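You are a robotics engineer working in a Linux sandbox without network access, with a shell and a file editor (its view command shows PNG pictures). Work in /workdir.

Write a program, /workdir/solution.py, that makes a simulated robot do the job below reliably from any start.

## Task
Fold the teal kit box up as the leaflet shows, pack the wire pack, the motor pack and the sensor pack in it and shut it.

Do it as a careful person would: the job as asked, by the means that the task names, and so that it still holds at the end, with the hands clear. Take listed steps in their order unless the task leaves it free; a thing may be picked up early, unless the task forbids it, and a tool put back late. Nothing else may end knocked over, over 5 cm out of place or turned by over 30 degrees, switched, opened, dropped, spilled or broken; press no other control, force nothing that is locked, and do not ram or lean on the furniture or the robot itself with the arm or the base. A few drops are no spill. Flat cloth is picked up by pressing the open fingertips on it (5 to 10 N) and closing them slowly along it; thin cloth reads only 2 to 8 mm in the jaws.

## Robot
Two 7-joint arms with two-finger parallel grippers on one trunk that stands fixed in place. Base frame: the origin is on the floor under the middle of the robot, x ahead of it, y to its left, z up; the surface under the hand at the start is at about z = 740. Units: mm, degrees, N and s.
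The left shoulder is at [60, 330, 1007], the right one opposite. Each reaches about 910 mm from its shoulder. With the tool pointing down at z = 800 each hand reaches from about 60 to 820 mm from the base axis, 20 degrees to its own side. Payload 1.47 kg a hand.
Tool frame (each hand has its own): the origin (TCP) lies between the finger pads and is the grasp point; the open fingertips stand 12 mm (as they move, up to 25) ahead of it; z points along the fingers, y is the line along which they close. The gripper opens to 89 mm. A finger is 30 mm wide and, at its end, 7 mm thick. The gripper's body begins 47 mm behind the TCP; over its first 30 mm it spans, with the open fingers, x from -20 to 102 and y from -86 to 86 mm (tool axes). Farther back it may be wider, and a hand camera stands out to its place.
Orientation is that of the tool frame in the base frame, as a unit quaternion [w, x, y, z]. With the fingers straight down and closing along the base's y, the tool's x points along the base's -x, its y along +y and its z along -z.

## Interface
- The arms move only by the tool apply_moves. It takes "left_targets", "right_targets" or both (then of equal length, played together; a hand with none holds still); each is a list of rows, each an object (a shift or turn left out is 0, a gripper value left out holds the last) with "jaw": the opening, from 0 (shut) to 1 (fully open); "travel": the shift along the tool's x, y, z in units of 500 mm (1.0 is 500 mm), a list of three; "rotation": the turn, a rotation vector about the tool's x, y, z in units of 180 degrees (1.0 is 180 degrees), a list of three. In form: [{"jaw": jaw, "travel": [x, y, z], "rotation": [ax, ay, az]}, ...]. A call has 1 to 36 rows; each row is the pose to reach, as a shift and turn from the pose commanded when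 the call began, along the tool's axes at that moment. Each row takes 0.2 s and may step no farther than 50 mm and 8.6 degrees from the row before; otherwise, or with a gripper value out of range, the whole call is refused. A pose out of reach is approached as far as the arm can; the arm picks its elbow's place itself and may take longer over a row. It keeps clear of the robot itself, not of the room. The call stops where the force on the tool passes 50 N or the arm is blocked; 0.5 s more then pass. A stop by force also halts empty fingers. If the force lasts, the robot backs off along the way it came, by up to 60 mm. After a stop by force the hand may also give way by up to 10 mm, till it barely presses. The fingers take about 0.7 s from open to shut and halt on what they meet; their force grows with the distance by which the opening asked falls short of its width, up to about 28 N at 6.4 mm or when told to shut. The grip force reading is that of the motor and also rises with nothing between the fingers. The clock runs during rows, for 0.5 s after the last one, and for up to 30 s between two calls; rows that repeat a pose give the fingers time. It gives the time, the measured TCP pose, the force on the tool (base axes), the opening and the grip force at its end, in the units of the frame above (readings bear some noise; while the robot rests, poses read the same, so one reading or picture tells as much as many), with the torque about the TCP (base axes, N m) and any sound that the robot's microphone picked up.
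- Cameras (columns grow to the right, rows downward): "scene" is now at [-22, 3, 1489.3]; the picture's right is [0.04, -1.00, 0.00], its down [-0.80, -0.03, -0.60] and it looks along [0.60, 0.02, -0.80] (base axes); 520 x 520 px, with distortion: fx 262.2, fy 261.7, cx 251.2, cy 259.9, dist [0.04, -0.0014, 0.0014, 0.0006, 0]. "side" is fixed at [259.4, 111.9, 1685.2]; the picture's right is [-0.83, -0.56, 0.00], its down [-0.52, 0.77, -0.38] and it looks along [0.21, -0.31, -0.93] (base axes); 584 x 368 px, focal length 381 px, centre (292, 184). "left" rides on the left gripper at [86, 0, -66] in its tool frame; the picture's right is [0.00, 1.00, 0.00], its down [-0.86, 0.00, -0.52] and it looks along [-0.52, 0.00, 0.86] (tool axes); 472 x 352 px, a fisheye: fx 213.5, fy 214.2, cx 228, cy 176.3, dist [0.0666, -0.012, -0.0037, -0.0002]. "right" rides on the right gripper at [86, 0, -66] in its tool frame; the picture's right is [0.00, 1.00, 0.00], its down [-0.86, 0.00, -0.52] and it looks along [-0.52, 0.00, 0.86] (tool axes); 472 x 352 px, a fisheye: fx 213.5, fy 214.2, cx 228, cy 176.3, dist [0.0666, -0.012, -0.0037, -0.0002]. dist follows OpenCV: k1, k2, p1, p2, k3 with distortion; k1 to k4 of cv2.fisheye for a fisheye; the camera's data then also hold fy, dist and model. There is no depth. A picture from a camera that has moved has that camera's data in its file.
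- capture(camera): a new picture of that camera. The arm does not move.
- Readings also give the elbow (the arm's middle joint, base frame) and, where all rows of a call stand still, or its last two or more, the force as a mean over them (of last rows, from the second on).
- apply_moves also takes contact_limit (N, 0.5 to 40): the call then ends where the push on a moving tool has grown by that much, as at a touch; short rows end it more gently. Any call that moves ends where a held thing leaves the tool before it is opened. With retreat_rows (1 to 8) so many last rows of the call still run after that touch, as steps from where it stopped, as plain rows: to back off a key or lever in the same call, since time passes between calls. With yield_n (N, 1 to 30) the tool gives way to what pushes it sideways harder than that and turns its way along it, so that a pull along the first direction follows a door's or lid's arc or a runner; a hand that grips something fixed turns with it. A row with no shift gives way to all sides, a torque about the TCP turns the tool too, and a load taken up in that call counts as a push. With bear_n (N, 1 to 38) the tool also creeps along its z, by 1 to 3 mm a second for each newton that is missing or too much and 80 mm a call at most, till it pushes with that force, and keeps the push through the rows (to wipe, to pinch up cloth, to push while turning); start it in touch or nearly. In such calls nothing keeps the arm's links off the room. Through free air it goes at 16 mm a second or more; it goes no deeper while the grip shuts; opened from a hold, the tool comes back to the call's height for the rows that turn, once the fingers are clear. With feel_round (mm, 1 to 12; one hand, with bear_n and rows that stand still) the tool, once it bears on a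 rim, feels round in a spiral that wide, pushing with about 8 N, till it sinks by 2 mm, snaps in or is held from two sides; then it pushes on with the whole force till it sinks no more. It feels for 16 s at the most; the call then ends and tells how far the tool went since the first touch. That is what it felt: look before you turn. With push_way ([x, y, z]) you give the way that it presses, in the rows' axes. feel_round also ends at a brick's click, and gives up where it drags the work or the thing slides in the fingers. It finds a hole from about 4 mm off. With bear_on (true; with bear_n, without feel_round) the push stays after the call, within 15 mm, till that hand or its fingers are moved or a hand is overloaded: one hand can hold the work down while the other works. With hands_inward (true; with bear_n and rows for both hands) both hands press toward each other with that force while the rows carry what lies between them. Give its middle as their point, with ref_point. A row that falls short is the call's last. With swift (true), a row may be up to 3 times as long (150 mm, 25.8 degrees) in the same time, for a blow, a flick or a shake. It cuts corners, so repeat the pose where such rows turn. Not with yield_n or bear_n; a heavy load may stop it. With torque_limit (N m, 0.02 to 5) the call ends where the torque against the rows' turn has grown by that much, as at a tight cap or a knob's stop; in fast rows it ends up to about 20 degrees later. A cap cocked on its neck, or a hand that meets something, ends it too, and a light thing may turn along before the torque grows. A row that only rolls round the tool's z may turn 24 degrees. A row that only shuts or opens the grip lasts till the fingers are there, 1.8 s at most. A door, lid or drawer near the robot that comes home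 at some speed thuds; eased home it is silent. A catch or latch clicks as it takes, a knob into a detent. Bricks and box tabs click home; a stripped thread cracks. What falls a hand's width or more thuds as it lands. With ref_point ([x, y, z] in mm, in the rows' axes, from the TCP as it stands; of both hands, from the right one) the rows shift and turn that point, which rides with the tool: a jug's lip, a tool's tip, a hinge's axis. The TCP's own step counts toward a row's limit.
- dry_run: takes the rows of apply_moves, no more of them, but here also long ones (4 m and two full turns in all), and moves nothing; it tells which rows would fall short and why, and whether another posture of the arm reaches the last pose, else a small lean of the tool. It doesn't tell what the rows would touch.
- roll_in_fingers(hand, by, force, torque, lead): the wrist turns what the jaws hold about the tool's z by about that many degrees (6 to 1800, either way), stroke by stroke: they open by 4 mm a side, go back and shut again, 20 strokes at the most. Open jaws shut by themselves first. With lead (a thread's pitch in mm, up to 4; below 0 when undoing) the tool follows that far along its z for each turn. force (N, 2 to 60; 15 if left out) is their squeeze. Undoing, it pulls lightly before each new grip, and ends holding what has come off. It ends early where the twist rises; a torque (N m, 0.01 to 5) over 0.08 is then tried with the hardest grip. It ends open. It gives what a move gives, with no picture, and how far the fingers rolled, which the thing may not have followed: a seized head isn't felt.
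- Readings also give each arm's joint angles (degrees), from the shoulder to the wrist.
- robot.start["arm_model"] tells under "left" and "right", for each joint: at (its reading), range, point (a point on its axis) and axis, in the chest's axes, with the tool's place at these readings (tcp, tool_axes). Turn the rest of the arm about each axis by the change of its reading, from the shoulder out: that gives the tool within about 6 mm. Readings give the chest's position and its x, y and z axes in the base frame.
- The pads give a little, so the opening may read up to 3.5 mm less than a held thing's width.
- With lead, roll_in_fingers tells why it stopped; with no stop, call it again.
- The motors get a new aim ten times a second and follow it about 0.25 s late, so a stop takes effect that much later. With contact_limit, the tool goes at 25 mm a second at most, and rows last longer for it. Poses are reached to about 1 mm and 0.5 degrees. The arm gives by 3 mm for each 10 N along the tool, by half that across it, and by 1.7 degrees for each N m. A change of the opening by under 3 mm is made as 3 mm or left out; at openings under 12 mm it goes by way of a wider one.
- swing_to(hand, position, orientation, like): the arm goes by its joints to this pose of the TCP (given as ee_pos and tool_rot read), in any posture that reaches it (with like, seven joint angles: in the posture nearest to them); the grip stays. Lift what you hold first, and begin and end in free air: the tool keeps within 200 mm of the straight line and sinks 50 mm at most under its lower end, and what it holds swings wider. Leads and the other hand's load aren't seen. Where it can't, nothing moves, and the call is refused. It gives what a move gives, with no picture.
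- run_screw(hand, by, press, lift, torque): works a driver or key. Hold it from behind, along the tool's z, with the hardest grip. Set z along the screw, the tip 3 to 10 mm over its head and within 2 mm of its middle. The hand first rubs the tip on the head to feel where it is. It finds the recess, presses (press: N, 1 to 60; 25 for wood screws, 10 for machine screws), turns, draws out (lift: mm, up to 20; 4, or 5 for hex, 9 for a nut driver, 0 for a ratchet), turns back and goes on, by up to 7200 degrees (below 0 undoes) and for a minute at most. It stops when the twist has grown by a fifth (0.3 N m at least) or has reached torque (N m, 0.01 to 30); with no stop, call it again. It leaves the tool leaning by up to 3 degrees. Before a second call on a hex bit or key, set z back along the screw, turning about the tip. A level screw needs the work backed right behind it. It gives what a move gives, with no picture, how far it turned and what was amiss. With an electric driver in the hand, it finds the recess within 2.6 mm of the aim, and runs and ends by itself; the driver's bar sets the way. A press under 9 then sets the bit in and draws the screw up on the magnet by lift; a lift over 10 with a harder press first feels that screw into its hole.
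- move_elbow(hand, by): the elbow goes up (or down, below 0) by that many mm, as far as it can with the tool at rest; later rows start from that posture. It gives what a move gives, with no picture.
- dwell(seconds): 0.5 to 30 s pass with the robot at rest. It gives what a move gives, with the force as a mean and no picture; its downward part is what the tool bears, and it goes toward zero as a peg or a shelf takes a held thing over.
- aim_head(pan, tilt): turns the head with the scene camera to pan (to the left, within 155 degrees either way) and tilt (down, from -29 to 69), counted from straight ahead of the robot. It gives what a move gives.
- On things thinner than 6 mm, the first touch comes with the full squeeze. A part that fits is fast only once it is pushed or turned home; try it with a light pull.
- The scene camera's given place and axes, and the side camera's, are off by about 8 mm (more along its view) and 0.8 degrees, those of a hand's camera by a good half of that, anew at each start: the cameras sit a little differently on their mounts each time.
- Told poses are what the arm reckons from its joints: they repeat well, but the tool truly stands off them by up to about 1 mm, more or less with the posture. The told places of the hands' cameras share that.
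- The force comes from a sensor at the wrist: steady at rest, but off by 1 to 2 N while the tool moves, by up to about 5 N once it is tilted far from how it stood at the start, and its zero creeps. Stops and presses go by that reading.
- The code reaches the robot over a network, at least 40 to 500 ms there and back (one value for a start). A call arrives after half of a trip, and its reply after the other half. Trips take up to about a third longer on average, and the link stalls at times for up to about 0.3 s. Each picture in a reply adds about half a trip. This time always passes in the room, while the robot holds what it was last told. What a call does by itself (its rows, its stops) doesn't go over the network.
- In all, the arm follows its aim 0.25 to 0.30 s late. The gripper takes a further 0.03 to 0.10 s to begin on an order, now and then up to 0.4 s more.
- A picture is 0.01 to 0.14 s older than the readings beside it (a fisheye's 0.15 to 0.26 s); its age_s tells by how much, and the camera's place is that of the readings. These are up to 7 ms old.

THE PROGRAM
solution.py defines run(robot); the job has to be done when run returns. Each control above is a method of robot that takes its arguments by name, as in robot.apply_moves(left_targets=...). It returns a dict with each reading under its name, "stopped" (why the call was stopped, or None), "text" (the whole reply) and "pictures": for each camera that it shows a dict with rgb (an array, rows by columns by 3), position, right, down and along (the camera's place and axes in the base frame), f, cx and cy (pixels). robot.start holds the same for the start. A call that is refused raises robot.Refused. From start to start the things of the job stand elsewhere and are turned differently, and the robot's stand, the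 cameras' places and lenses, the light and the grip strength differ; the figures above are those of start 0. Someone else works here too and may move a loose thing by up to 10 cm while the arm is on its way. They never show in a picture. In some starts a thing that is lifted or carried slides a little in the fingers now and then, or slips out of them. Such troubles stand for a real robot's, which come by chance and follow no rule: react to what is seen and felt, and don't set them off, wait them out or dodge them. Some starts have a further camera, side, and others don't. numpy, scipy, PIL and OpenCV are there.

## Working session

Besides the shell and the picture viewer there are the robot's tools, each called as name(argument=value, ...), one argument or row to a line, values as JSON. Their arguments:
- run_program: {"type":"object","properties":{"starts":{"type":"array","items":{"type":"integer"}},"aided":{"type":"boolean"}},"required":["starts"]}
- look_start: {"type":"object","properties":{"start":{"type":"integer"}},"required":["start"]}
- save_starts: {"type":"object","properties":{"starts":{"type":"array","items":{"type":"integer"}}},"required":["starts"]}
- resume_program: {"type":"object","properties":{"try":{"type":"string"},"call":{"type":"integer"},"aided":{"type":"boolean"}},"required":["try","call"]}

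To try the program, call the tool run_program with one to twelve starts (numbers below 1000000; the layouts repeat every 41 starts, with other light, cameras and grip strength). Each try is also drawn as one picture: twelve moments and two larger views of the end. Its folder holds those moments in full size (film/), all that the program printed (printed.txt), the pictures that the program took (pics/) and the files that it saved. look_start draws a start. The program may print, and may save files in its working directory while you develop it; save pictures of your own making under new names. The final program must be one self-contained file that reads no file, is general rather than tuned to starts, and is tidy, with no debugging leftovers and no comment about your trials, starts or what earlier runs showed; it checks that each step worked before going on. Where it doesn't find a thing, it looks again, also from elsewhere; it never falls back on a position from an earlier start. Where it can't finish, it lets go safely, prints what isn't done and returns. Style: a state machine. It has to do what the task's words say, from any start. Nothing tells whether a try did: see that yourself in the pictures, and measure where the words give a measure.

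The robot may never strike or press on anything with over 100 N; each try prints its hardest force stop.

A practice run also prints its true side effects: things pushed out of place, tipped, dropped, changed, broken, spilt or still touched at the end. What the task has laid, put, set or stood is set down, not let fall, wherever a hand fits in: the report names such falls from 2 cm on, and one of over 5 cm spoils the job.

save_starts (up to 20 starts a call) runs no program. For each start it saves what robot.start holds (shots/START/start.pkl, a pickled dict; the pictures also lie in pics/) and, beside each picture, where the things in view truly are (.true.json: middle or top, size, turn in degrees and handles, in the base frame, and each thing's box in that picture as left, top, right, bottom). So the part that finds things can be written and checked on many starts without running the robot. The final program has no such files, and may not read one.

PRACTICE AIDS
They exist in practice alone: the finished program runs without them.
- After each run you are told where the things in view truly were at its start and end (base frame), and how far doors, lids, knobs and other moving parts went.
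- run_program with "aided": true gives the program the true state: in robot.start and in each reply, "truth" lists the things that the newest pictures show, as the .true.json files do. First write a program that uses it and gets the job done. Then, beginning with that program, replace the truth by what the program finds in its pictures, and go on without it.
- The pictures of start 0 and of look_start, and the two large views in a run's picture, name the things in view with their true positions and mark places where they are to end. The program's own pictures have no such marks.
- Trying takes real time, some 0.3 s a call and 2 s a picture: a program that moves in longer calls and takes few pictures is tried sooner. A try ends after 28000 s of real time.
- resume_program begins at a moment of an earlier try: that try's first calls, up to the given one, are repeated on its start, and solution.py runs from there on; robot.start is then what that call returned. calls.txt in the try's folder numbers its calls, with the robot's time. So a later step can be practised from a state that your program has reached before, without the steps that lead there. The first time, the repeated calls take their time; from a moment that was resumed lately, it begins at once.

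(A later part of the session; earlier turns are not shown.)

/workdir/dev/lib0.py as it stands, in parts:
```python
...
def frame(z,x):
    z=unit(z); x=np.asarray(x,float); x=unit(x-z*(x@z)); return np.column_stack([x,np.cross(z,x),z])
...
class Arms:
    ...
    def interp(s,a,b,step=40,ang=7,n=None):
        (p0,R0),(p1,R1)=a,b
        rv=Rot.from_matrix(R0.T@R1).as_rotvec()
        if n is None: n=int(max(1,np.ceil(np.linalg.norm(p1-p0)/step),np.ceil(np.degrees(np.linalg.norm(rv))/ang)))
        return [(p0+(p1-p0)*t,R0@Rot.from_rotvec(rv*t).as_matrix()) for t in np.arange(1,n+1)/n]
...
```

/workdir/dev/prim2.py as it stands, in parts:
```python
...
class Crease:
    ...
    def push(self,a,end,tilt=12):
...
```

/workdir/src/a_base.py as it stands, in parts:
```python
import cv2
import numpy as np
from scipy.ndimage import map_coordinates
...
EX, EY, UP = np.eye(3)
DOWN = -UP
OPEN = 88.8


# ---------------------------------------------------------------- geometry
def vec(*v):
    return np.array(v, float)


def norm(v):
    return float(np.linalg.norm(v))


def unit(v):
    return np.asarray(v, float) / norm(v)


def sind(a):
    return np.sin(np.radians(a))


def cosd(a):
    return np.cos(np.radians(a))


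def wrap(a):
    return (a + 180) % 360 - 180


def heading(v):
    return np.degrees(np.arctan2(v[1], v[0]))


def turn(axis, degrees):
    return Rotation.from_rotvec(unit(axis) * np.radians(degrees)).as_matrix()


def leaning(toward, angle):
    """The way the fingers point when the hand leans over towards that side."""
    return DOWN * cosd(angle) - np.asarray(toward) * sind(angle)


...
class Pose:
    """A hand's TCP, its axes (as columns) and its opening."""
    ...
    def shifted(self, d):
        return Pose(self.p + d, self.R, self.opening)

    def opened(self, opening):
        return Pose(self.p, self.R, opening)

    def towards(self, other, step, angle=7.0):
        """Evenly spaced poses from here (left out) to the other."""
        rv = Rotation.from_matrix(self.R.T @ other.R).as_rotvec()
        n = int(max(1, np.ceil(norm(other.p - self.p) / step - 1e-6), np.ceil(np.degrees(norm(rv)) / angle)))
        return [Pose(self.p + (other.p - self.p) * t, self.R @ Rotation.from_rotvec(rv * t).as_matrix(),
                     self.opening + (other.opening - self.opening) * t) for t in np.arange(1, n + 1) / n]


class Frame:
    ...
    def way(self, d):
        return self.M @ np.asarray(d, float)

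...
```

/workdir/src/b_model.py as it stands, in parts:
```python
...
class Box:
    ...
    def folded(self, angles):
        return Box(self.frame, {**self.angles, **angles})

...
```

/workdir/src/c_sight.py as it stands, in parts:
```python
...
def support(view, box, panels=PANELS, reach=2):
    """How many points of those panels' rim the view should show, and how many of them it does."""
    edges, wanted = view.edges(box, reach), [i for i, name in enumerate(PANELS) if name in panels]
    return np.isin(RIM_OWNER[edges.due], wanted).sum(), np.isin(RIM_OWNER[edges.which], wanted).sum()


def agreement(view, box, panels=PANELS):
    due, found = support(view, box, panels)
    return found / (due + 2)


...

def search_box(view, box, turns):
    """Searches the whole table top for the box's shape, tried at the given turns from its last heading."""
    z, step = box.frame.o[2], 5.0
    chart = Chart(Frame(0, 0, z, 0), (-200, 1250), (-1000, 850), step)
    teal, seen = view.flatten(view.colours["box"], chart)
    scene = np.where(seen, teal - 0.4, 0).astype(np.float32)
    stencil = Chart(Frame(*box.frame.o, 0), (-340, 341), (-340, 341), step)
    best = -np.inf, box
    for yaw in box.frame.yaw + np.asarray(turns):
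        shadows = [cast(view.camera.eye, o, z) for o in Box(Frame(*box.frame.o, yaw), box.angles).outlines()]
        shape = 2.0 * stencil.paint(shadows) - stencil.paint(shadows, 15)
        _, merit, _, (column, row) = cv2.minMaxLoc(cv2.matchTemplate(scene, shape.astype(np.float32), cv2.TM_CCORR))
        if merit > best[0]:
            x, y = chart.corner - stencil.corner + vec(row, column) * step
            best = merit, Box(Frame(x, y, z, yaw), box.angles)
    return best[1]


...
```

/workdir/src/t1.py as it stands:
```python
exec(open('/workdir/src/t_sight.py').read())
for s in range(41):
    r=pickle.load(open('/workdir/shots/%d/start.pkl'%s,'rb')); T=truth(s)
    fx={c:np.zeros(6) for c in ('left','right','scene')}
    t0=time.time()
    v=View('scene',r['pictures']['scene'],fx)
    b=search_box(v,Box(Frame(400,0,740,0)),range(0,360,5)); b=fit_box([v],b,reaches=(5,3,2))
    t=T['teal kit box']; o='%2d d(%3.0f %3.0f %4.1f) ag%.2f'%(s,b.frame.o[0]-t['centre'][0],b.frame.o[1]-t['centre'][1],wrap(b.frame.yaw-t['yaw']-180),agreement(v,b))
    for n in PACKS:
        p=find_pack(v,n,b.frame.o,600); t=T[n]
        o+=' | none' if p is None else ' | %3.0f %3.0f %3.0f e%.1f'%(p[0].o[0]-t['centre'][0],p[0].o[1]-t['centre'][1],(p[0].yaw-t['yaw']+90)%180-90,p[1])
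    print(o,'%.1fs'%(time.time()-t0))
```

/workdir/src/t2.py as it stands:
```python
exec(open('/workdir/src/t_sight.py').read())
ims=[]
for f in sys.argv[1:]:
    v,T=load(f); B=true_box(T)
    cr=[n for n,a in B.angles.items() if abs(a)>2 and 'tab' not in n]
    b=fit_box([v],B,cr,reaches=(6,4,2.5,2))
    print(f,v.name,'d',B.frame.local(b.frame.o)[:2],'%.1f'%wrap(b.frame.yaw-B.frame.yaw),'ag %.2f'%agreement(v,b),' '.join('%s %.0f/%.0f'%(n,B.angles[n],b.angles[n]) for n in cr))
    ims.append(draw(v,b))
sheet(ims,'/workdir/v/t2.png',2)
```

View /workdir/v/t3.png

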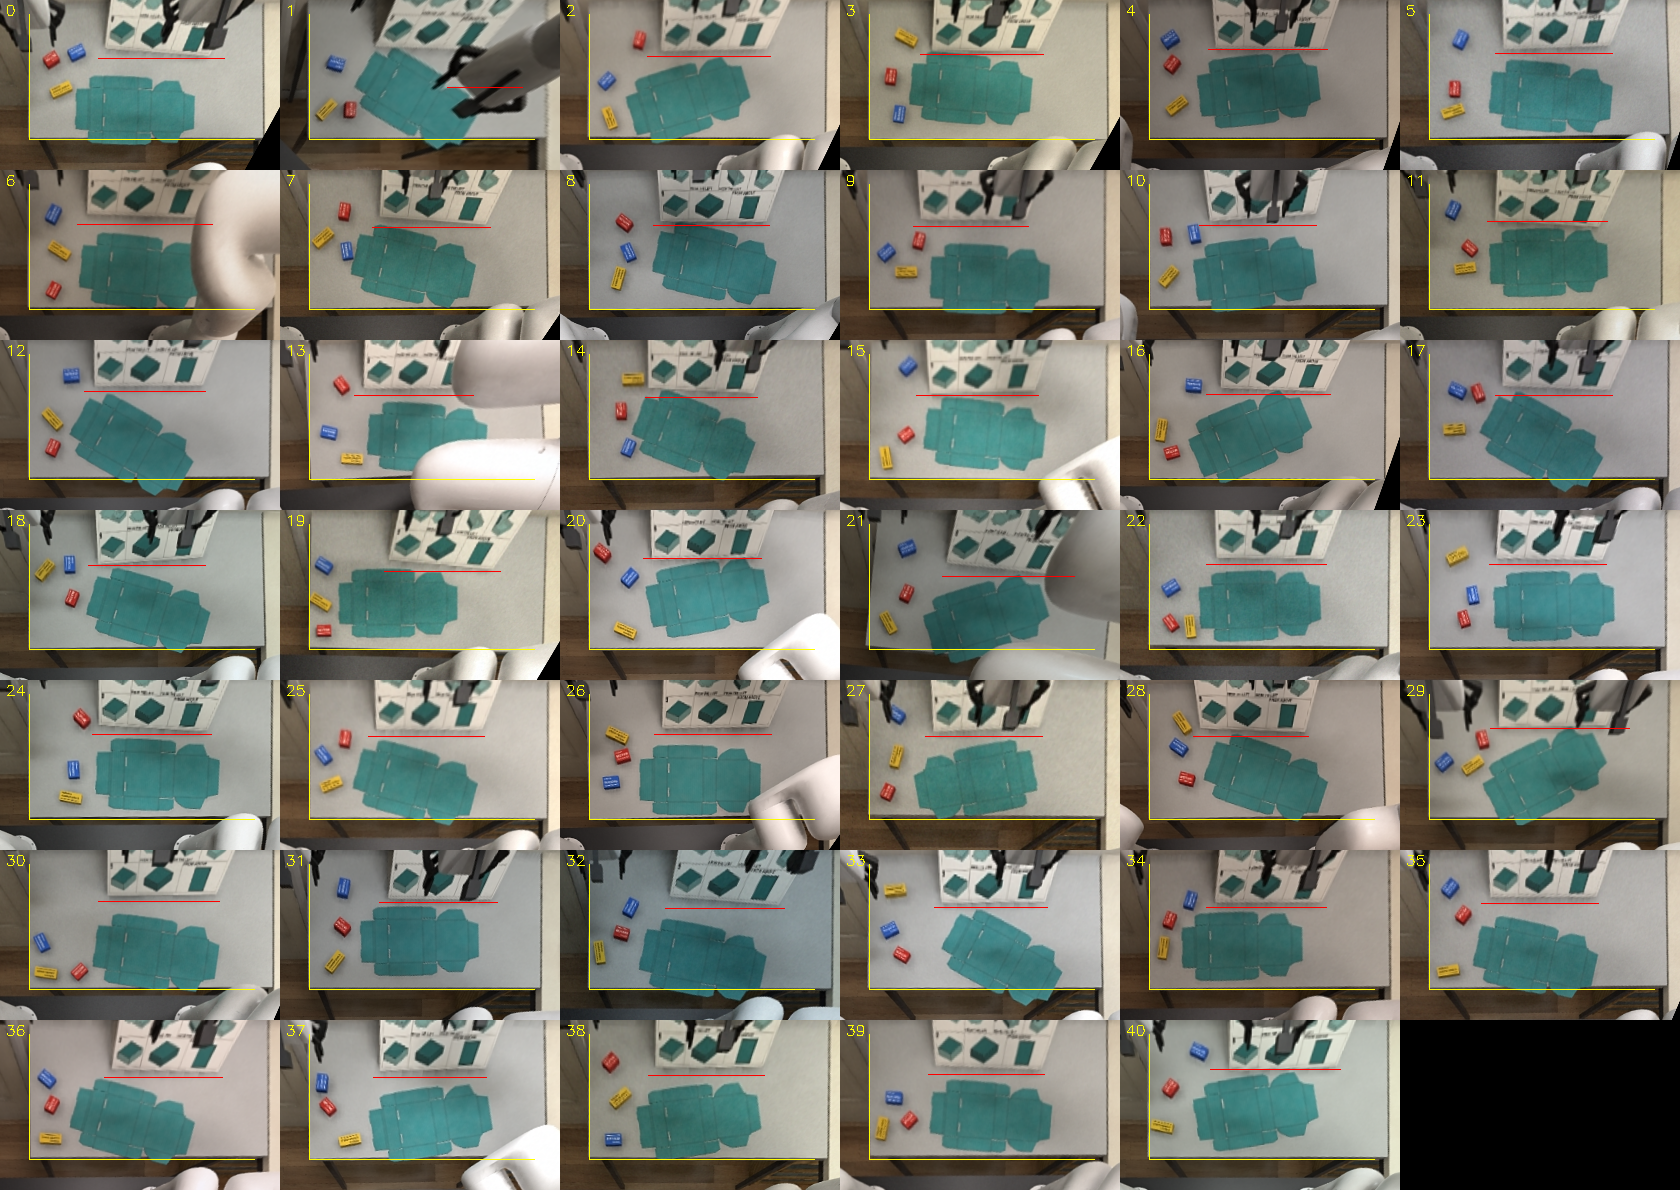

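```bash
cd /workdir; cat runs/*/log.txt runs/*/printed.txt | grep -iE "stopp|reach|sound|hear|click|itself" | sed -E 's/[0-9.-]+/N/g' | cut -c1-330 | sort | uniq -c | sort -rn | head -20; cat runs/027_start39/log.txt | cut -c1-170; cat runs/033_start39/log.txt | cut -c1-200 | sed -E 's/ IW=.*FW=90//; s/ [LR][FB]E=[0-9]+//g' | tail -42
```

```text
     14    ! stopped in row N (right hand): the held thing left the tool; the commanded pose is now the measured one
     14    ! stopped in row N (left hand): the held thing left the tool; the commanded pose is now the measured one
      7 STOP stopped in row N (right hand): the force on the tool changed by as muc
      7    ! right hand out of reach, approached as far as the arm can: row N (row N: the arm would meet the other arm; short by N mm and N degrees)
      5    ! right hand out of reach, approached as far as the arm can: row N (row N: the arm would meet the robot's body; short by N mm and N degrees)
      4 STOP stopped in row N (right hand): the force on the tool passed its limit 
      4    ! stopped in row N (left hand): the force on the tool passed its limit at N N (the readings are from after the stop); the commanded pose is now the measured one
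      3 STOP stopped in row N (right hand): the force on the tool changed by as mu
      3    ! stopped in row N (left hand): the force on the tool changed by as much as was asked; the commanded pose now lies on the row's line, as far along as the tool got
      2    ! stopped in row N (right hand): the force on the tool passed its limit at N N (the readings are from after the stop) (hand on the other arm); the commanded pos
      2    ! right hand out of reach, approached as far as the arm can: row N (row N: joint N, N at its end (N is at the shoulder); short by N mm and N degrees)
      1 stopped in row N (left hand): the force on the tool changed by as much as was asked; the commanded pose now lies on the row's line, as far along as the tool got
      1 left hand out of reach, approached as far as the arm can: row N (row N: joint N, N at its end (N is at the shoulder); short by N mm and N degrees)
      1 every row is in reach
      1 ['stopped', 'text', 'time', 'left_ee_pos', 'left_tool_rot', 'left_wrist_force', 'left_torque', 'left_opening', 'left_gripper_force', 'left_joint angles', 'left_elbow', 'right_ee_pos', 'right_tool_rot', 'right_wrist_force', 'right_torque', 'right_opening', 'right_gripper_force', 'right_joint angles', 'right_elbow', "left joints a
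      1 STOP stopped in row N (right hand): the force on the tool changed by as much as was asked; the commanded pose now lies on the row's line, as far along as the tool got
      1 STOP stopped in row N (left hand): the force on the tool changed by as much as was asked; the commanded pose now lies on the row's line, as far along as the tool got
      1 STOP stopped in row N (left hand): the force on the tool changed by as much
      1    ! stopped in row N (right hand): the force on the tool passed its limit at N N (the readings are from after the stop); the commanded pose is now the measured one
      1    ! stopped in row N (right hand): the force on the tool passed its limit at N N (the readings are from after the stop); the commanded pose is now the measured on
   ! stopped in row 3 (right hand): the force on the tool passed its limit at 53 N (the readings are from after the stop); the commanded pose is now the measured one
294s start | L(-0.4 60.3 28.3) F(1.4 0.1 1.5) o26 R(-2.0 -40.7 4.2) F(-2.5 -1.3 5.3) o0 | box(400 -80 741) y-5 IW=42 WT=98 FW=90 LS=90 RS=90 LFE=90 RFE=90 LBE=83 RBE=82
297s tilted | L(1.8 63.7 23.0) F(-0.6 0.7 3.3) o31 | box(400 -79 741) y-5 IW=55 WT=98 FW=90 LS=90 RS=90 LFE=90 RFE=90 LBE=83 RBE=82
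298s touch | L(1.8 64.7 22.5) F(-1.0 -1.2 4.9) o29 | box(400 -79 741) y-5 IW=58 WT=98 FW=90 LS=90 RS=90 LFE=90 RFE=90 LBE=83 RBE=82
299s roll-11 | L(1.8 64.5 23.4) F(1.2 -2.2 4.2) o26 | box(401 -79 741) y-5 IW=61 WT=96 FW=90 LS=90 RS=90 LFE=90 RFE=90 LBE=83 RBE=82
300s roll-9 | L(1.8 64.7 23.8) F(-1.2 -1.8 4.7) o25 | box(401 -79 741) y-5 IW=61 WT=96 FW=90 LS=90 RS=90 LFE=90 RFE=90 LBE=83 RBE=82
302s roll-7 | L(2.1 64.6 24.4) F(-0.1 -2.6 4.0) o23 | box(401 -79 741) y-5 IW=63 WT=95 FW=90 LS=90 RS=90 LFE=90 RFE=90 LBE=83 RBE=82
303s roll-5 | L(1.6 65.3 24.5) F(1.1 -2.8 4.1) o20 | box(401 -78 741) y-5 IW=70 WT=90 FW=90 LS=90 RS=90 LFE=90 RFE=90 LBE=83 RBE=82
304s roll-3 | L(1.7 66.0 24.9) F(-0.1 -1.6 5.2) o19 | box(401 -78 741) y-5 IW=75 WT=87 FW=90 LS=89 RS=89 LFE=90 RFE=90 LBE=83 RBE=82
306s again | L(0.8 67.3 19.9) F(-1.4 2.2 0.9) o29 | box(401 -79 741) y-6 IW=68 WT=93 FW=89 LS=90 RS=90 LFE=90 RFE=90 LBE=83 RBE=82
306s roll-11 | L(1.2 67.0 22.1) F(-2.4 3.8 5.5) o21 | box(401 -79 742) y-6 IW=91 WT=76 FW=91 LS=89 RS=89 LFE=92 RFE=92 LBE=83 RBE=82
308s roll-9 | L(1.1 68.9 22.3) F(-0.8 5.4 5.0) o13 | box(401 -81 742) y-6 IW=110 WT=70 FW=90 LS=89 RS=89 LFE=90 RFE=90 LBE=83 RBE=82
309s roll-7 | L(1.0 68.2 22.7) F(0.8 2.2 3.0) o12 | box(401 -81 742) y-6 IW=110 WT=70 FW=90 LS=89 RS=89 LFE=90 RFE=90 LBE=83 RBE=82
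310s roll-5 | L(1.0 67.9 22.7) F(0.2 -0.1 2.4) o11 | box(401 -81 742) y-6 TILT1 IW=110 WT=70 FW=90 LS=89 RS=89 LFE=90 RFE=90 LBE=83 RBE=82
311s roll-3 | L(0.7 67.8 22.0) F(0.8 -1.6 0.8) o10 | box(401 -80 742) y-5 IW=110 WT=70 FW=90 LS=89 RS=89 LFE=90 RFE=90 LBE=83 RBE=82
312s back | L(0.4 69.2 23.2) F(-0.4 -0.8 3.7) o12 | box(401 -80 743) y-5 TILT1 IW=105 WT=75 FW=90 BW=1 LS=89 RS=89 LFE=90 RFE=90 LBE=83 RBE=82
   ! heard: click, click
314s opened | L(0.5 67.8 22.0) F(0.5 -0.2 0.0) o50 | box(401 -80 741) y-5 IW=97 WT=82 FW=90 LS=89 RS=89 LFE=90 RFE=90 LBE=83 RBE=82
315s done | L(-0.0 67.5 109.7) F(0.2 0.1 0.0) o50 | box(401 -80 741) y-5 IW=97 WT=82 FW=90 LS=89 RS=89 LFE=90 RFE=90 LBE=83 RBE=82
495s hold2 | L(-1.0 -144.3 2.6) F(-1.0 -0.1 34.9) o0 | box(420 130 742) y-2 IW=95 WT=84 LW=90 RW=88 LS=89 RS=89
508s lift | R(0.0 -248.8 42.2) F(-1.5 -8.2 10.4) o46 | box(420 130 742) y-2 IW=95 WT=84 FLAP=66 LW=90 RW=88 LS=89 RS=89
511s set | R(0.5 -290.9 31.3) F(0.1 0.1 -0.2) o45 | box(420 130 742) y-2 IW=95 WT=84 FLAP=31 LW=90 RW=88 LS=89 RS=89
516s over | R(-0.1 -251.1 30.5) F(0.8 -2.0 0.9) o0 | box(420 130 742) y-2 IW=95 WT=84 FLAP=111 LW=90 RW=88 LS=89 RS=89
522s held | R(-0.3 -251.3 30.4) F(1.0 -1.8 1.3) o0 | box(420 130 742) y-2 IW=95 WT=84 FLAP=111 LW=90 RW=88 LS=89 RS=89
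524s rel | R(-0.6 -291.0 78.0) F(0.0 -0.2 -0.3) o0 | box(420 130 742) y-2 IW=95 WT=84 FLAP=64 LW=90 RW=88 LS=89 RS=89
538s hold1 | L(85.8 46.4 62.6) F(3.1 -1.8 20.9) o0 | box(420 131 742) y-2 FLAP=64 LW=90 RW=88 LS=89 RS=89
544s grip | L(85.9 46.2 62.5) F(3.0 -1.7 20.6) o0 R(-81.9 -190.7 17.2) F(0.8 -0.4 0.3) o3 | box(420 131 742) y-2 FLAP=64 LW=90 RW=90 LS=89
546s raise | R(-83.9 -178.9 56.2) F(-1.7 -2.6 -0.8) o3 | box(419 131 744) y-3 TILT2 BW=12 LID=8 FLAP=64 LW=90 RW=88 LS=89
548s raise | R(-85.2 -137.4 102.7) F(-3.1 -2.9 -0.2) o3 | box(418 133 744) y-4 TILT2 BW=40 LID=10 FLAP=64 RW=88 LS=89 RS=89
550s raise | R(-85.3 -87.7 121.2) F(-3.8 -2.5 1.5) o3 | box(418 134 743) y-4 TILT1 BW=68 LID=7 FLAP=64 RW=88 LS=89 RS=89
556s back | R(-82.3 -155.3 87.3) F(1.2 1.8 -1.4) o3 | box(420 132 742) y-3 BW=37 FLAP=64 LW=90 RW=89 LS=89
558s free | R(-83.1 -157.1 157.0) F(-0.5 -0.0 -0.2) o24 | box(420 132 742) y-3 BW=29 FLAP=64 RW=88 LS=89 RS=89
565s under | R(-0.2 -214.0 66.9) F(0.2 -1.1 0.6) o0 | box(420 132 742) y-3 BW=30 FLAP=64 LW=90 RW=88 LS=89
567s push | R(-0.8 -163.7 128.8) F(-0.1 -1.4 0.3) o0 | box(420 132 742) y-3 BW=54 LID=4 FLAP=64 LW=90 RW=88 LS=89
569s push | R(-1.3 -49.9 155.9) F(0.5 -2.1 0.4) o0 | box(420 133 742) y-3 BW=90 LID=13 FLAP=64 LW=90 RW=88 LS=89
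571s push | R(-1.4 -28.6 101.4) F(0.7 -2.1 2.1) o0 | box(420 133 741) y-3 BW=90 LID=42 FLAP=64 LW=90 RW=88 LS=89
573s clamp | L(85.9 45.9 62.8) F(3.4 -0.3 20.9) o0 R(-1.0 -51.3 61.7) F(-0.8 -2.1 1.6) o80 | box(420 133 742) y-3 BW=90 LID=46 FLAP=64 LW=90 RW=88 LS=89
578s lower | R(-0.4 -46.0 55.6) F(-0.1 -1.0 2.7) o76 | box(420 136 741) y-3 IW=95 WT=84 BW=90 LID=60 FLAP=63 LW=90 RW=88 LS=89 RS=89
583s tuck | L(0.4 80.7 90.1) F(3.2 0.4 1.7) o0 R(-0.6 -46.0 55.2) F(0.5 -0.9 1.6) o76 | box(420 136 741) y-3 BW=90 LID=61 FLAP=70 LW=90 RW=88 RS=89
584s tuck | L(1.3 75.1 84.7) F(3.4 0.9 1.6) o0 R(-0.6 -46.2 55.2) F(0.4 -1.5 1.4) o76 | box(420 136 741) y-3 BW=90 LID=61 FLAP=82 LW=90 RW=88 RS=89
585s tuck | L(0.9 68.2 81.5) F(3.2 1.7 1.6) o0 R(-0.5 -46.3 55.3) F(0.0 -2.2 1.4) o76 | box(420 136 741) y-3 BW=90 LID=61 FLAP=94 LW=90 RW=88 RS=89
586s tuck | L(1.0 63.3 81.4) F(3.0 2.4 0.8) o0 R(-0.5 -46.3 55.9) F(-0.3 -2.9 2.7) o76 | box(420 136 741) y-3 BW=90 LID=61 FLAP=103 LW=90 RW=88 RS=89
587s tuck | L(1.3 58.8 82.5) F(2.8 3.2 0.3) o0 R(-0.4 -46.3 57.1) F(-0.5 -3.4 4.7) o77 | box(420 136 741) y-3 BW=88 LID=62 FLAP=109 LW=90 RW=88 RS=89
588s in | L(0.9 60.8 75.0) F(1.6 2.8 0.5) o0 R(-0.7 -45.1 54.9) F(-0.2 -3.1 3.9) o74 | box(420 136 741) y-3 BW=85 LID=70 FLAP=106 LW=90 RW=88 RS=89
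589s in | L(1.0 63.4 68.9) F(2.0 3.3 1.0) o0 R(-0.3 -44.3 52.8) F(0.1 -2.4 3.3) o74 | box(420 135 741) y-3 BW=85 LID=74 FLAP=103 LW=90 RW=88 RS=89
   ! stopped in row 3 (right hand): the held thing left the tool; the commanded pose is now the measured one
591s in | L(0.8 67.1 60.3) F(1.7 2.7 0.9) o0 R(-0.3 -43.8 50.8) F(0.2 -2.3 1.9) o72 | box(420 134 741) y-3 BW=86 LID=78 FLAP=96 LW=90 RW=88 RS=89
594s left off | L(1.1 156.1 110.2) F(1.7 -0.0 0.7) o0 R(-0.5 -43.2 50.9) F(-0.1 -0.5 0.9) o72 | box(420 137 741) y-3 IW=95 WT=84 BW=86 LID=78 FLAP=93 LW=90 RW=88 LS=89 RS=89
595s shut | R(-0.1 -42.2 46.4) F(-0.0 0.8 2.8) o70 | box(421 138 741) y-3 IW=95 WT=84 BW=87 LID=84 FLAP=93 LW=89 RW=88 LS=89 RS=89
596s shut | R(-0.2 -42.3 43.8) F(-0.4 -0.2 2.1) o69 | box(421 138 741) y-3 IW=95 WT=84 BW=87 LID=88 FLAP=91 LW=89 RW=88 LS=89 RS=89
598s shut | R(-0.3 -42.2 41.5) F(-0.2 -0.7 2.7) o67 | box(421 137 741) y-3 IW=95 WT=84 BW=88 LID=93 FLAP=87 LW=89 RW=88 LS=89 RS=89
598s shut | R(-0.1 -41.1 40.5) F(-0.6 -1.1 5.5) o64 | box(421 137 741) y-3 IW=95 WT=85 BW=88 LID=95 FLAP=85 LW=89 RW=88 LS=90 RS=90
608s off | R(0.0 -45.6 43.6) F(-0.2 -0.2 -0.1) o76 | box(421 138 741) y-3 IW=94 WT=85 BW=88 LID=95 FLAP=84 LW=89 RW=88 LS=90 RS=90
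610s off | R(-0.4 -96.0 144.3) F(-0.2 -0.3 -0.1) o76 | box(421 138 741) y-3 BW=88 LID=95 FLAP=84 LW=89 RW=88 RS=90
630s end | R(-0.3 -96.0 144.2) F(-0.1 -0.2 0.0) o76 | box(421 138 741) y-3 BW=88 LID=95 FLAP=84 LW=89 RW=88 RS=90
```

```bash
cd /workdir; cat > src/e_arms.py <<'E'
# ---------------------------------------------------------------- the arms

class Setback(Exception):
    """A step did not go as it should."""


def need(condition, trouble):
    if not condition:
        raise Setback(trouble)


class Arms:
    """Moves along absolute poses, and keeps track of what the robot was last told."""

    def __init__(self, robot):
        self.robot, self.reply, self.heard = robot, robot.start, ""
        self.told = {hand: self.pose(hand) for hand in HANDS}
        chest, axes = np.array(robot.start["chest position"]), np.array(robot.start["chest axes"])
        self.shoulders = {hand: chest + robot.start["arm_model"][hand]["point"][0] @ axes for hand in HANDS}

    def pose(self, hand):
        w, x, y, z = self.reply[hand + "_tool_rot"]
        return Pose(self.reply[hand + "_ee_pos"], Rotation.from_quat([x, y, z, w]).as_matrix(),
                    self.reply[hand + "_opening"])

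    def force(self, hand):
        return np.array(self.reply[hand + "_wrist_force"], float)

    def give(self, hand, push):
        """How far to aim past a contact for the springy arm to push on it with that force."""
        out = unit((self.told[hand].p - self.shoulders[hand]) * [1, 1, 0])
        return push * [0.56, 0.56, 0.44] + 0.18 * (out * push[2] + UP * (out @ push))

    def strain(self, hand, wrist, camera):
        """By how much an upright hand there, with its camera on that heading, is out of easy reach."""
        x, y = np.moveaxis(wrist[..., :2] - self.shoulders[hand][:2], -1, 0)
        distance, twist = np.hypot(x, y), np.abs(camera - np.degrees(np.arctan2(y, x)))
        return np.maximum(0, np.maximum(310 - distance, distance - 660)) + 4 * np.maximum(0, twist - 162)

    def resync(self, hand):
        self.told[hand] = self.pose(hand).opened(self.told[hand].opening)

    def take(self, reply):
        self.reply = reply
        self.heard += " ".join(re.findall(r"heard: (.*)", reply["text"]))

    def rows(self, hand, poses):
        start = self.told[hand]
        return [{"travel": (start.R.T @ (q.p - start.p) / 500).tolist(),
                 "rotation": (Rotation.from_matrix(start.R.T @ q.R).as_rotvec() / np.pi).tolist(),
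                 "jaw": float(np.clip(q.opening / OPEN, 0, 1))} for q in poses]

    def path(self, hand, poses, step):
        poses = [self.told[hand], *poses]
        return [q for a, b in zip(poses, poses[1:]) for q in a.towards(b, step)]

    def play(self, tracks, carrying=False, **options):
        """Runs the hands' tracks together; tells whether a touch that was asked for ended them."""
        while n := max(len(track) for track in tracks.values()):
            tracks = {hand: track + track[-1:] * (n - len(track)) for hand, track in tracks.items()}
            count, before = min(n, 24), dict(self.told)
            rows = {hand + "_targets": self.rows(hand, track[:count]) for hand, track in tracks.items()}
            self.take(self.robot.apply_moves(**rows, **options))
            stop = self.reply["stopped"]
            if not stop:
                self.told.update({hand: track[count - 1] for hand, track in tracks.items()})
                tracks = {hand: track[count:] for hand, track in tracks.items()}
                continue
            row = re.search(r"row (\d+)", stop)
            done = min(int(row[1]), count) - 1 if row else count - 1
            for hand in HANDS:
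                self.told[hand] = self.pose(hand).opened((tracks[hand][done] if hand in tracks else before[hand]).opening)
            if "as much as was asked" in stop:
                return True
            need("held thing" in stop and not carrying, stop)
            tracks = {hand: self.path(hand, tracks[hand][done:] if hand in tracks else [before[hand]], 45)
                      for hand in HANDS}
        return False

    def move(self, hand, *poses, step=35.0, rest=0, **options):
        track = self.path(hand, poses, step)
        return self.play({hand: track + track[-1:] * rest}, **options)

    def travel(self, goals, **options):
        """Takes the hands through free air, turning each the way its wrist allows, and sees that they arrive."""
        for _ in range(3):
            tracks = {}
            for hand, goal in goals.items():
                start, side = self.told[hand], HANDS[hand]
                first, last = (wrap(heading(q.R[:, 0]) + 45 * side) for q in (start, goal))
                halfway = Pose((start.p + goal.p) / 2, turn(UP, (last - first) / 2) @ start.R, goal.opening)
                tracks[hand] = self.path(hand, [halfway, goal] if abs(last - first) > 150 else [goal], 42) + [goal]
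            self.play(tracks, **options)
            for hand in goals:
                self.resync(hand)
            if all(len(self.told[hand].towards(goal, 4, 2)) == 1 for hand, goal in goals.items()):
                return
        raise Setback("a hand can't get to its place")

    def swing(self, hand, pose):
        """Goes by the joints to a pose, into the plain posture with the elbow over the arm's plane."""
        first = -HANDS[hand] * heading(pose.p - self.shoulders[hand])
        last = wrap(first + HANDS[hand] * heading(pose.R[:, 0]))
        x, y, z, w = Rotation.from_matrix(pose.R).as_quat()
        self.take(self.robot.swing_to(hand=hand, position=pose.p.tolist(), orientation=[w, x, y, z],
                                      like=[first, -15, 0, 130, 0, 65, last]))
        self.resync(hand)

    def wait(self, seconds):
        self.take(self.robot.dwell(seconds=seconds))

    def press(self, hand, spot, force):
        """Comes down on the spot and stays there, pushing straight down with that force."""
        need(not self.move(hand, spot.shifted(UP * 6), step=25, contact_limit=6), "something is in the way")
        self.move(hand, spot.shifted(UP * 4), rest=1)
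        idle = self.force(hand)
        self.resync(hand)
        aim = spot.shifted(self.give(hand, DOWN * force * 0.75))
        for _ in range(5):
            self.move(hand, aim, step=4, rest=1)
            felt = self.force(hand) - idle
            if felt[2] > 0.87 * force and norm(felt[:2]) < 4:
                break
            aim = aim.shifted(self.give(hand, 0.9 * (felt - UP * force)))
        need(felt[2] > 0.7 * force and abs(self.pose(hand).p[2] - spot.p[2]) < 5, "the hand found no hold")

    def lift_off(self, hand, height):
        here = self.pose(hand).opened(self.told[hand].opening)
        self.play({hand: self.path(hand, [here.shifted(UP * 3)], 6)
                   + here.shifted(UP * 3).towards(here.shifted(UP * height), 30)})


class Crease:
    """Poses for folding a panel about its crease: r runs outwards from the crease, z up from the table."""

    def __init__(self, frame, at, out, camera, length):
        self.frame, self.at, self.out, self.camera, self.length = frame, vec(*at), out, camera, length

    def pad(self, r, z, opening, tilt):
        """The end of the outer finger's pad at r, z, with the hand leaning outwards."""
        across = self.out * cosd(tilt) - UP * sind(tilt)
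        return self.frame.pose(self.at + self.out * r + UP * z - across * opening / 2,
                               leaning(self.out, tilt), self.camera, opening)

    def tip(self, r, z, tilt):
        """The leading corner of the shut fingers at r, z."""
        return self.pad(r + 7 * cosd(tilt), z - 7 * sind(tilt), 0, tilt)

    @staticmethod
    def face(angle, rho):
        """The point on the panel's outer face that is rho from the crease."""
        return (rho * cosd(angle) + CARD / 2 * sind(angle), CARD / 2 + rho * sind(angle) - CARD / 2 * cosd(angle))

    def behind(self, angle, tilt, depth):
        """The shut fingers against the panel's outer face, reaching that far past its edge."""
        if angle >= 90 - tilt:
            return self.tip(*self.face(angle, self.length - depth), tilt)
        r, z = self.face(angle, self.length)
        depth = min(depth, z - 6)
        return self.tip(r - depth * sind(tilt), z - depth * cosd(tilt), tilt)

    def pry(self, arms, hand, top, push=12, opening=45, tilt=6, wait=0):
        """Lifts the panel off the table by the friction of a pad that is pressed against its edge."""
        out = self.frame.way(self.out)

        def beside(gap, z):
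            return self.pad(self.length + gap, z, opening, tilt)

        def at(angle):
            along, normal = out * cosd(angle) + UP * sind(angle), UP * cosd(angle) - out * sind(angle)
            r, h = self.face(angle, self.length - further)
            load = normal * np.interp(angle, [0, 12], [1, 3.3]) - along * push
            return self.pad(r - z * sind(angle), h + z * cosd(angle), opening, tilt).shifted(arms.give(hand, load))

        z, further = 7 * sind(tilt) - 0.5, 0.0
        arms.move(hand, beside(6, 70), beside(6, z + 12), beside(6, z + 4), rest=1)
        idle = arms.force(hand)
        arms.resync(hand)
        for _ in range(4):
            arms.move(hand, beside(6, z), step=4)
            borne = (arms.force(hand) - idle)[2]
            if borne > 0.6:
                break
            z -= 1
        z += max(0, borne - 1) / 2.4
        arms.move(hand, beside(-1.5, z), step=3)
        for _ in range(6):
            arms.move(hand, at(0), step=3, rest=1)
            pushed = (arms.force(hand) - idle) @ out
            if pushed > push - 2:
                break
            further += min(3, (push - pushed) * 0.56)
        need(pushed > push / 2, "the finger missed the edge")
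        for angles in np.array_split(np.linspace(0, top, 19)[1:], 3):
            arms.move(hand, *map(at, angles))
        caught = norm(arms.force(hand) - idle) > 3
        if wait:
            arms.wait(wait)
        arms.move(hand, *map(at, np.linspace(top, top / 2, 4)[1:]))
        arms.move(hand, beside(14, self.face(top / 2, self.length)[1] + 4), step=12)
        need(caught, "the edge slipped off the finger")

    def overbend(self, arms, hand, start, end, wait, tilts=(12, 20), depth=7):
        """Pushes the raised panel over and holds it there, so that it springs back only part of the way."""
        def at(angle):
            return self.behind(angle, np.interp(angle, [26, 110], tilts), np.interp(angle, [100, 135], [12, depth]))

        out = self.frame.way(self.out)
        arms.move(hand, at(start).shifted(out * 12), at(start).shifted(out * 8), rest=2)
        arms.resync(hand)
        arms.move(hand, *map(at, np.linspace(start, end, 12)), step=12, rest=4)
        aim = at(end)
        for _ in range(4):
            miss = at(end).p - arms.pose(hand).p
            if miss @ (UP * cosd(end) - out * sind(end)) < 1.5:
                break
            aim = aim.shifted(miss * 0.8)
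            arms.move(hand, aim, step=4, rest=4)
        arms.wait(wait)
        back = 0.57 * end - 18
        arms.move(hand, *map(at, np.linspace(end, back, 7)[1:]), at(back).shifted(UP * 60), step=20)


E
python - <<'E'
s=open('/workdir/src/a_base.py').read()
s=s.replace("import cv2\n","import re\n\nimport cv2\n",1).replace("OPEN = 88.8\n",'OPEN = 88.8\nHANDS = {"left": 1, "right": -1}\n')
open('/workdir/src/a_base.py','w').write(s)
s=open('/workdir/src/c_sight.py').read()
old=s[s.index('def agreement('):s.index('def search_box(')]
new='''def agreement(views, box, panels=PANELS):
    due, found = np.sum([support(view, box, panels) for view in views], 0)
    return found / (due + 2)


def scan_crease(views, box, name, angles):
    """The box with that crease at the angle which the views bear out best."""
    def merit(trial):
        due, found = np.sum([support(view, trial, reach=3) for view in views], 0)
        return 1.5 * found - 0.5 * due - 0.02 * abs(trial.angles[name] - box.angles[name])
    return max((box.folded({name: float(a)}) for a in angles), key=merit)


'''
s=s.replace(old,new)
open('/workdir/src/c_sight.py','w').write(s)
E
sed -i 's/agreement(v,b)/agreement([v],b)/' src/t1.py src/t2.py; cat dev/e10.py dev/e11.py dev/e13.py dev/e14.py; sed -n 255,300p runs/027_start39/calls.txt | head -5; tail -32 runs/026_start39/log.txt | cut -c1-170
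```

```text
def run(robot):
    A=Arms(robot); B=true_frame(A.reply)
    A.swing('left',B.pose((0,200,250),DOWN,EX,OPEN))
    A.swing('right',B.pose((-60,-100,250),DOWN,-EY,OPEN))
    hold(A,'left',B.pose((0,92,3),DOWN,EX,OPEN))
    for s,w in ((1,30),(-1,8)):
        C=Crease(true_frame(A.reply),(86.5*s,-25,0),EX*s,-EY,50.5)
        crack(A,'right',C); fold(A,'right',C,137,w)
    ear(A,'right',-1,-1)
    ear(A,'right',1,-1)
    B=true_frame(A.reply)
    release(A,'left')
    A.move('left',B.pose((0,180,160),DOWN,EY,0))
    A.move('right',B.pose((0,-100,120),DOWN,EX,OPEN))
    hold(A,'right',B.pose((0,-100,3),DOWN,EX,OPEN))
    for sx in (-1,1): ear(A,'left',sx,1)
    A.move('left',B.pose((0,150,160),DOWN,EX,OPEN))
    snap(A,'left','a'); snap(A,'scene','b')
def run(robot):
    A=Arms(robot); B=true_frame(A.reply)
    DBG['ends']=(148,148); DBG['push']=17 if B.yaw>0 else 10
    A.swing('left',B.pose((0,200,250),DOWN,EY,0))
    A.swing('right',B.pose((-60,-160,200),DOWN,-EY,OPEN))
    try:
        sides(A); ears(A); front(A); pinch(A)
    except Abort: pass
def run(robot):
    A=Arms(robot); B=true_frame(A.reply)
    A.move('right',B.pose((0,-200,170),DOWN,EX,0))
    pack(A,'wire pack',-44,False)
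    pack(A,'motor pack',2,True)
    pack(A,'sensor pack',50,True)
    drag(A,420,130,-2)
    snap(A,'scene','s')
    log(A.reply['truth'])
def run(robot):
    A=Arms(robot); B=true_frame(A.reply)
    A.swing('right',B.pose((0,-365,200),DOWN,-EY,OPEN))
    A.move('left',B.pose((0,-100,150),DOWN,EY,0))
    try:
        wings(A,(152,152))
    except Abort: pass
    snap(A,'scene','s')
    log(A.reply['truth'])
163s ear done | R(45.2 -76.9 100.4) F(-0.1 0.3 0.1) o20 | box(398 -75 742) y-5 LS=83 LFE=-10 RFE=-11 LBE=83 RBE=82
   ! stopped in row 4 (left hand): the held thing left the tool; the commanded pose is now the measured one
173s hold1 | R(-1.0 -190.3 2.5) F(-2.7 -1.3 24.3) o79 | box(398 -77 741) y-5 LFE=-10 LBE=83 RBE=82
186s ear | L(-67.4 30.6 35.1) F(0.5 0.5 0.1) o8 | box(399 -77 742) y-5 RS=83 RFE=147 LBE=83 RBE=82
193s ear done | L(-46.3 76.7 100.5) F(0.2 -0.1 -0.3) o20 | box(399 -77 742) y-5 RS=82 RFE=81 LBE=83 RBE=82
206s ear | L(66.8 30.3 36.1) F(0.1 -0.2 -0.7) o7 | box(399 -77 742) y-5 LS=83 LFE=147 LBE=83 RBE=82
213s ear done | L(45.2 76.4 101.1) F(0.1 -0.1 0.0) o20 | box(399 -77 742) y-5 LS=82 LFE=82 LBE=83 RBE=82
   ! stopped in row 3 (right hand): the held thing left the tool; the commanded pose is now the measured one
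224s hold1 | R(-1.5 -40.9 3.0) F(-2.1 -0.5 32.3) o0 | box(399 -77 741) y-5 LS=82 RS=82 LFE=82 RFE=81 LBE=83 RBE=82
238s lift | L(-0.3 111.5 55.3) F(-1.4 4.6 7.7) o46 | box(399 -78 741) y-5 IW=15 WT=65 LS=82 RS=82 LFE=82 RFE=81 LBE=83 RBE=82
243s set | L(-0.4 170.3 41.3) F(0.6 0.3 0.1) o45 | box(399 -78 741) y-5 IW=4 WT=34 LS=82 RS=82 LFE=82 RFE=81 LBE=83 RBE=82
249s over | L(0.2 95.1 20.1) F(0.6 1.9 1.8) o0 | box(399 -78 741) y-5 IW=12 WT=142 LS=82 RS=82 LFE=90 RFE=90 LBE=83 RBE=82
255s held | L(0.2 95.2 20.0) F(1.2 1.7 1.7) o0 | box(399 -78 741) y-5 IW=11 WT=142 LS=82 RS=82 LFE=90 RFE=90 LBE=83 RBE=82
258s rel | L(-0.5 149.1 100.0) F(0.1 0.3 -0.2) o0 | box(399 -78 741) y-5 IW=4 WT=84 FW=1 LS=82 RS=82 LFE=82 RFE=81 LBE=83 RBE=82
274s lift | L(0.5 60.5 58.2) F(1.1 5.4 3.1) o86 | box(399 -78 741) y-5 IW=4 WT=84 FW=54 LS=82 RS=82 LFE=82 RFE=82 LBE=83 RBE=82
276s set | L(-0.8 104.3 46.1) F(1.6 0.2 0.7) o85 | box(399 -78 741) y-5 IW=4 WT=84 FW=24 LS=82 RS=82 LFE=82 RFE=81 LBE=83 RBE=82
280s raise | L(0.0 71.0 50.1) F(1.4 1.8 -0.1) o85 | box(399 -78 741) y-5 IW=4 WT=84 FW=40 LS=82 RS=82 LFE=82 RFE=81 LBE=83 RBE=82
281s raise | L(0.0 54.9 63.6) F(2.5 2.1 -2.3) o86 | box(399 -78 741) y-5 IW=4 WT=84 FW=66 LS=81 RS=81 LFE=84 RFE=84 LBE=83 RBE=82
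282s raise | L(-0.0 45.0 67.1) F(1.4 3.2 -1.3) o86 | box(399 -78 741) y-5 IW=4 WT=75 FW=79 LS=81 RS=81 LFE=93 RFE=94 LBE=83 RBE=82
283s raise | L(0.2 37.2 68.2) F(0.5 4.3 0.4) o86 | box(399 -78 741) y-5 IW=4 WT=70 FW=90 LS=83 RS=82 LFE=105 RFE=105 LBE=83 RBE=82
   ! stopped in row 5 (left hand): the held thing left the tool; the commanded pose is now the measured one
287s pinch | L(1.4 51.2 51.0) F(2.4 1.7 0.6) o43 | box(399 -80 741) y-5 IW=4 WT=82 FW=89 LS=88 RS=88 LFE=95 RFE=95 LBE=83 RBE=82
289s pinch | L(-0.3 51.9 40.5) F(1.1 1.6 2.3) o40 | box(399 -80 741) y-5 IW=8 WT=96 FW=90 LS=90 RS=90 LFE=92 RFE=93 LBE=83 RBE=82
290s pinch | L(-0.1 54.1 34.5) F(-0.2 1.0 6.5) o36 | box(399 -80 741) y-5 IW=20 WT=98 FW=90 LS=90 RS=90 LFE=92 RFE=92 LBE=83 RBE=82
   ! stopped in row 2 (left hand): the held thing left the tool; the commanded pose is now the measured one
293s pinch | L(0.2 58.5 28.2) F(1.9 -0.8 0.5) o26 | box(399 -80 741) y-5 IW=42 WT=98 FW=90 LS=90 RS=90 LFE=90 RFE=90 LBE=83 RBE=82
295s squeezed | L(0.7 62.4 27.1) F(-2.6 -4.4 9.1) o19 | box(399 -80 741) y-5 IW=59 WT=99 FW=90 LS=90 RS=90 LFE=90 RFE=90 LBE=83 RBE=82
296s down | L(0.5 62.8 27.9) F(-7.0 -0.9 19.4) o19 | box(399 -80 741) y-5 IW=59 WT=99 FW=90 LS=90 RS=90 LFE=90 RFE=90 LBE=83 RBE=82
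298s down | L(0.6 62.8 27.8) F(-10.2 2.2 28.4) o18 | box(400 -80 741) y-5 IW=60 WT=98 FW=90 LS=90 RS=90 LFE=90 RFE=90 LBE=83 RBE=82
299s down | L(0.8 62.8 27.8) F(-11.9 4.5 34.2) o18 | box(400 -80 741) y-5 IW=60 WT=98 FW=90 LS=90 RS=90 LFE=90 RFE=90 LBE=83 RBE=82
300s opened | L(0.2 67.3 19.0) F(-0.5 -1.7 0.7) o51 | box(400 -80 741) y-5 IW=50 WT=97 FW=89 LS=90 RS=90 LFE=90 RFE=90 LBE=83 RBE=82
302s done | L(-0.4 68.9 109.6) F(0.3 0.4 0.2) o50 | box(400 -80 741) y-5 IW=31 WT=81 FW=51 LS=87 RS=87 LFE=85 RFE=85 LBE=83 RBE=82
```

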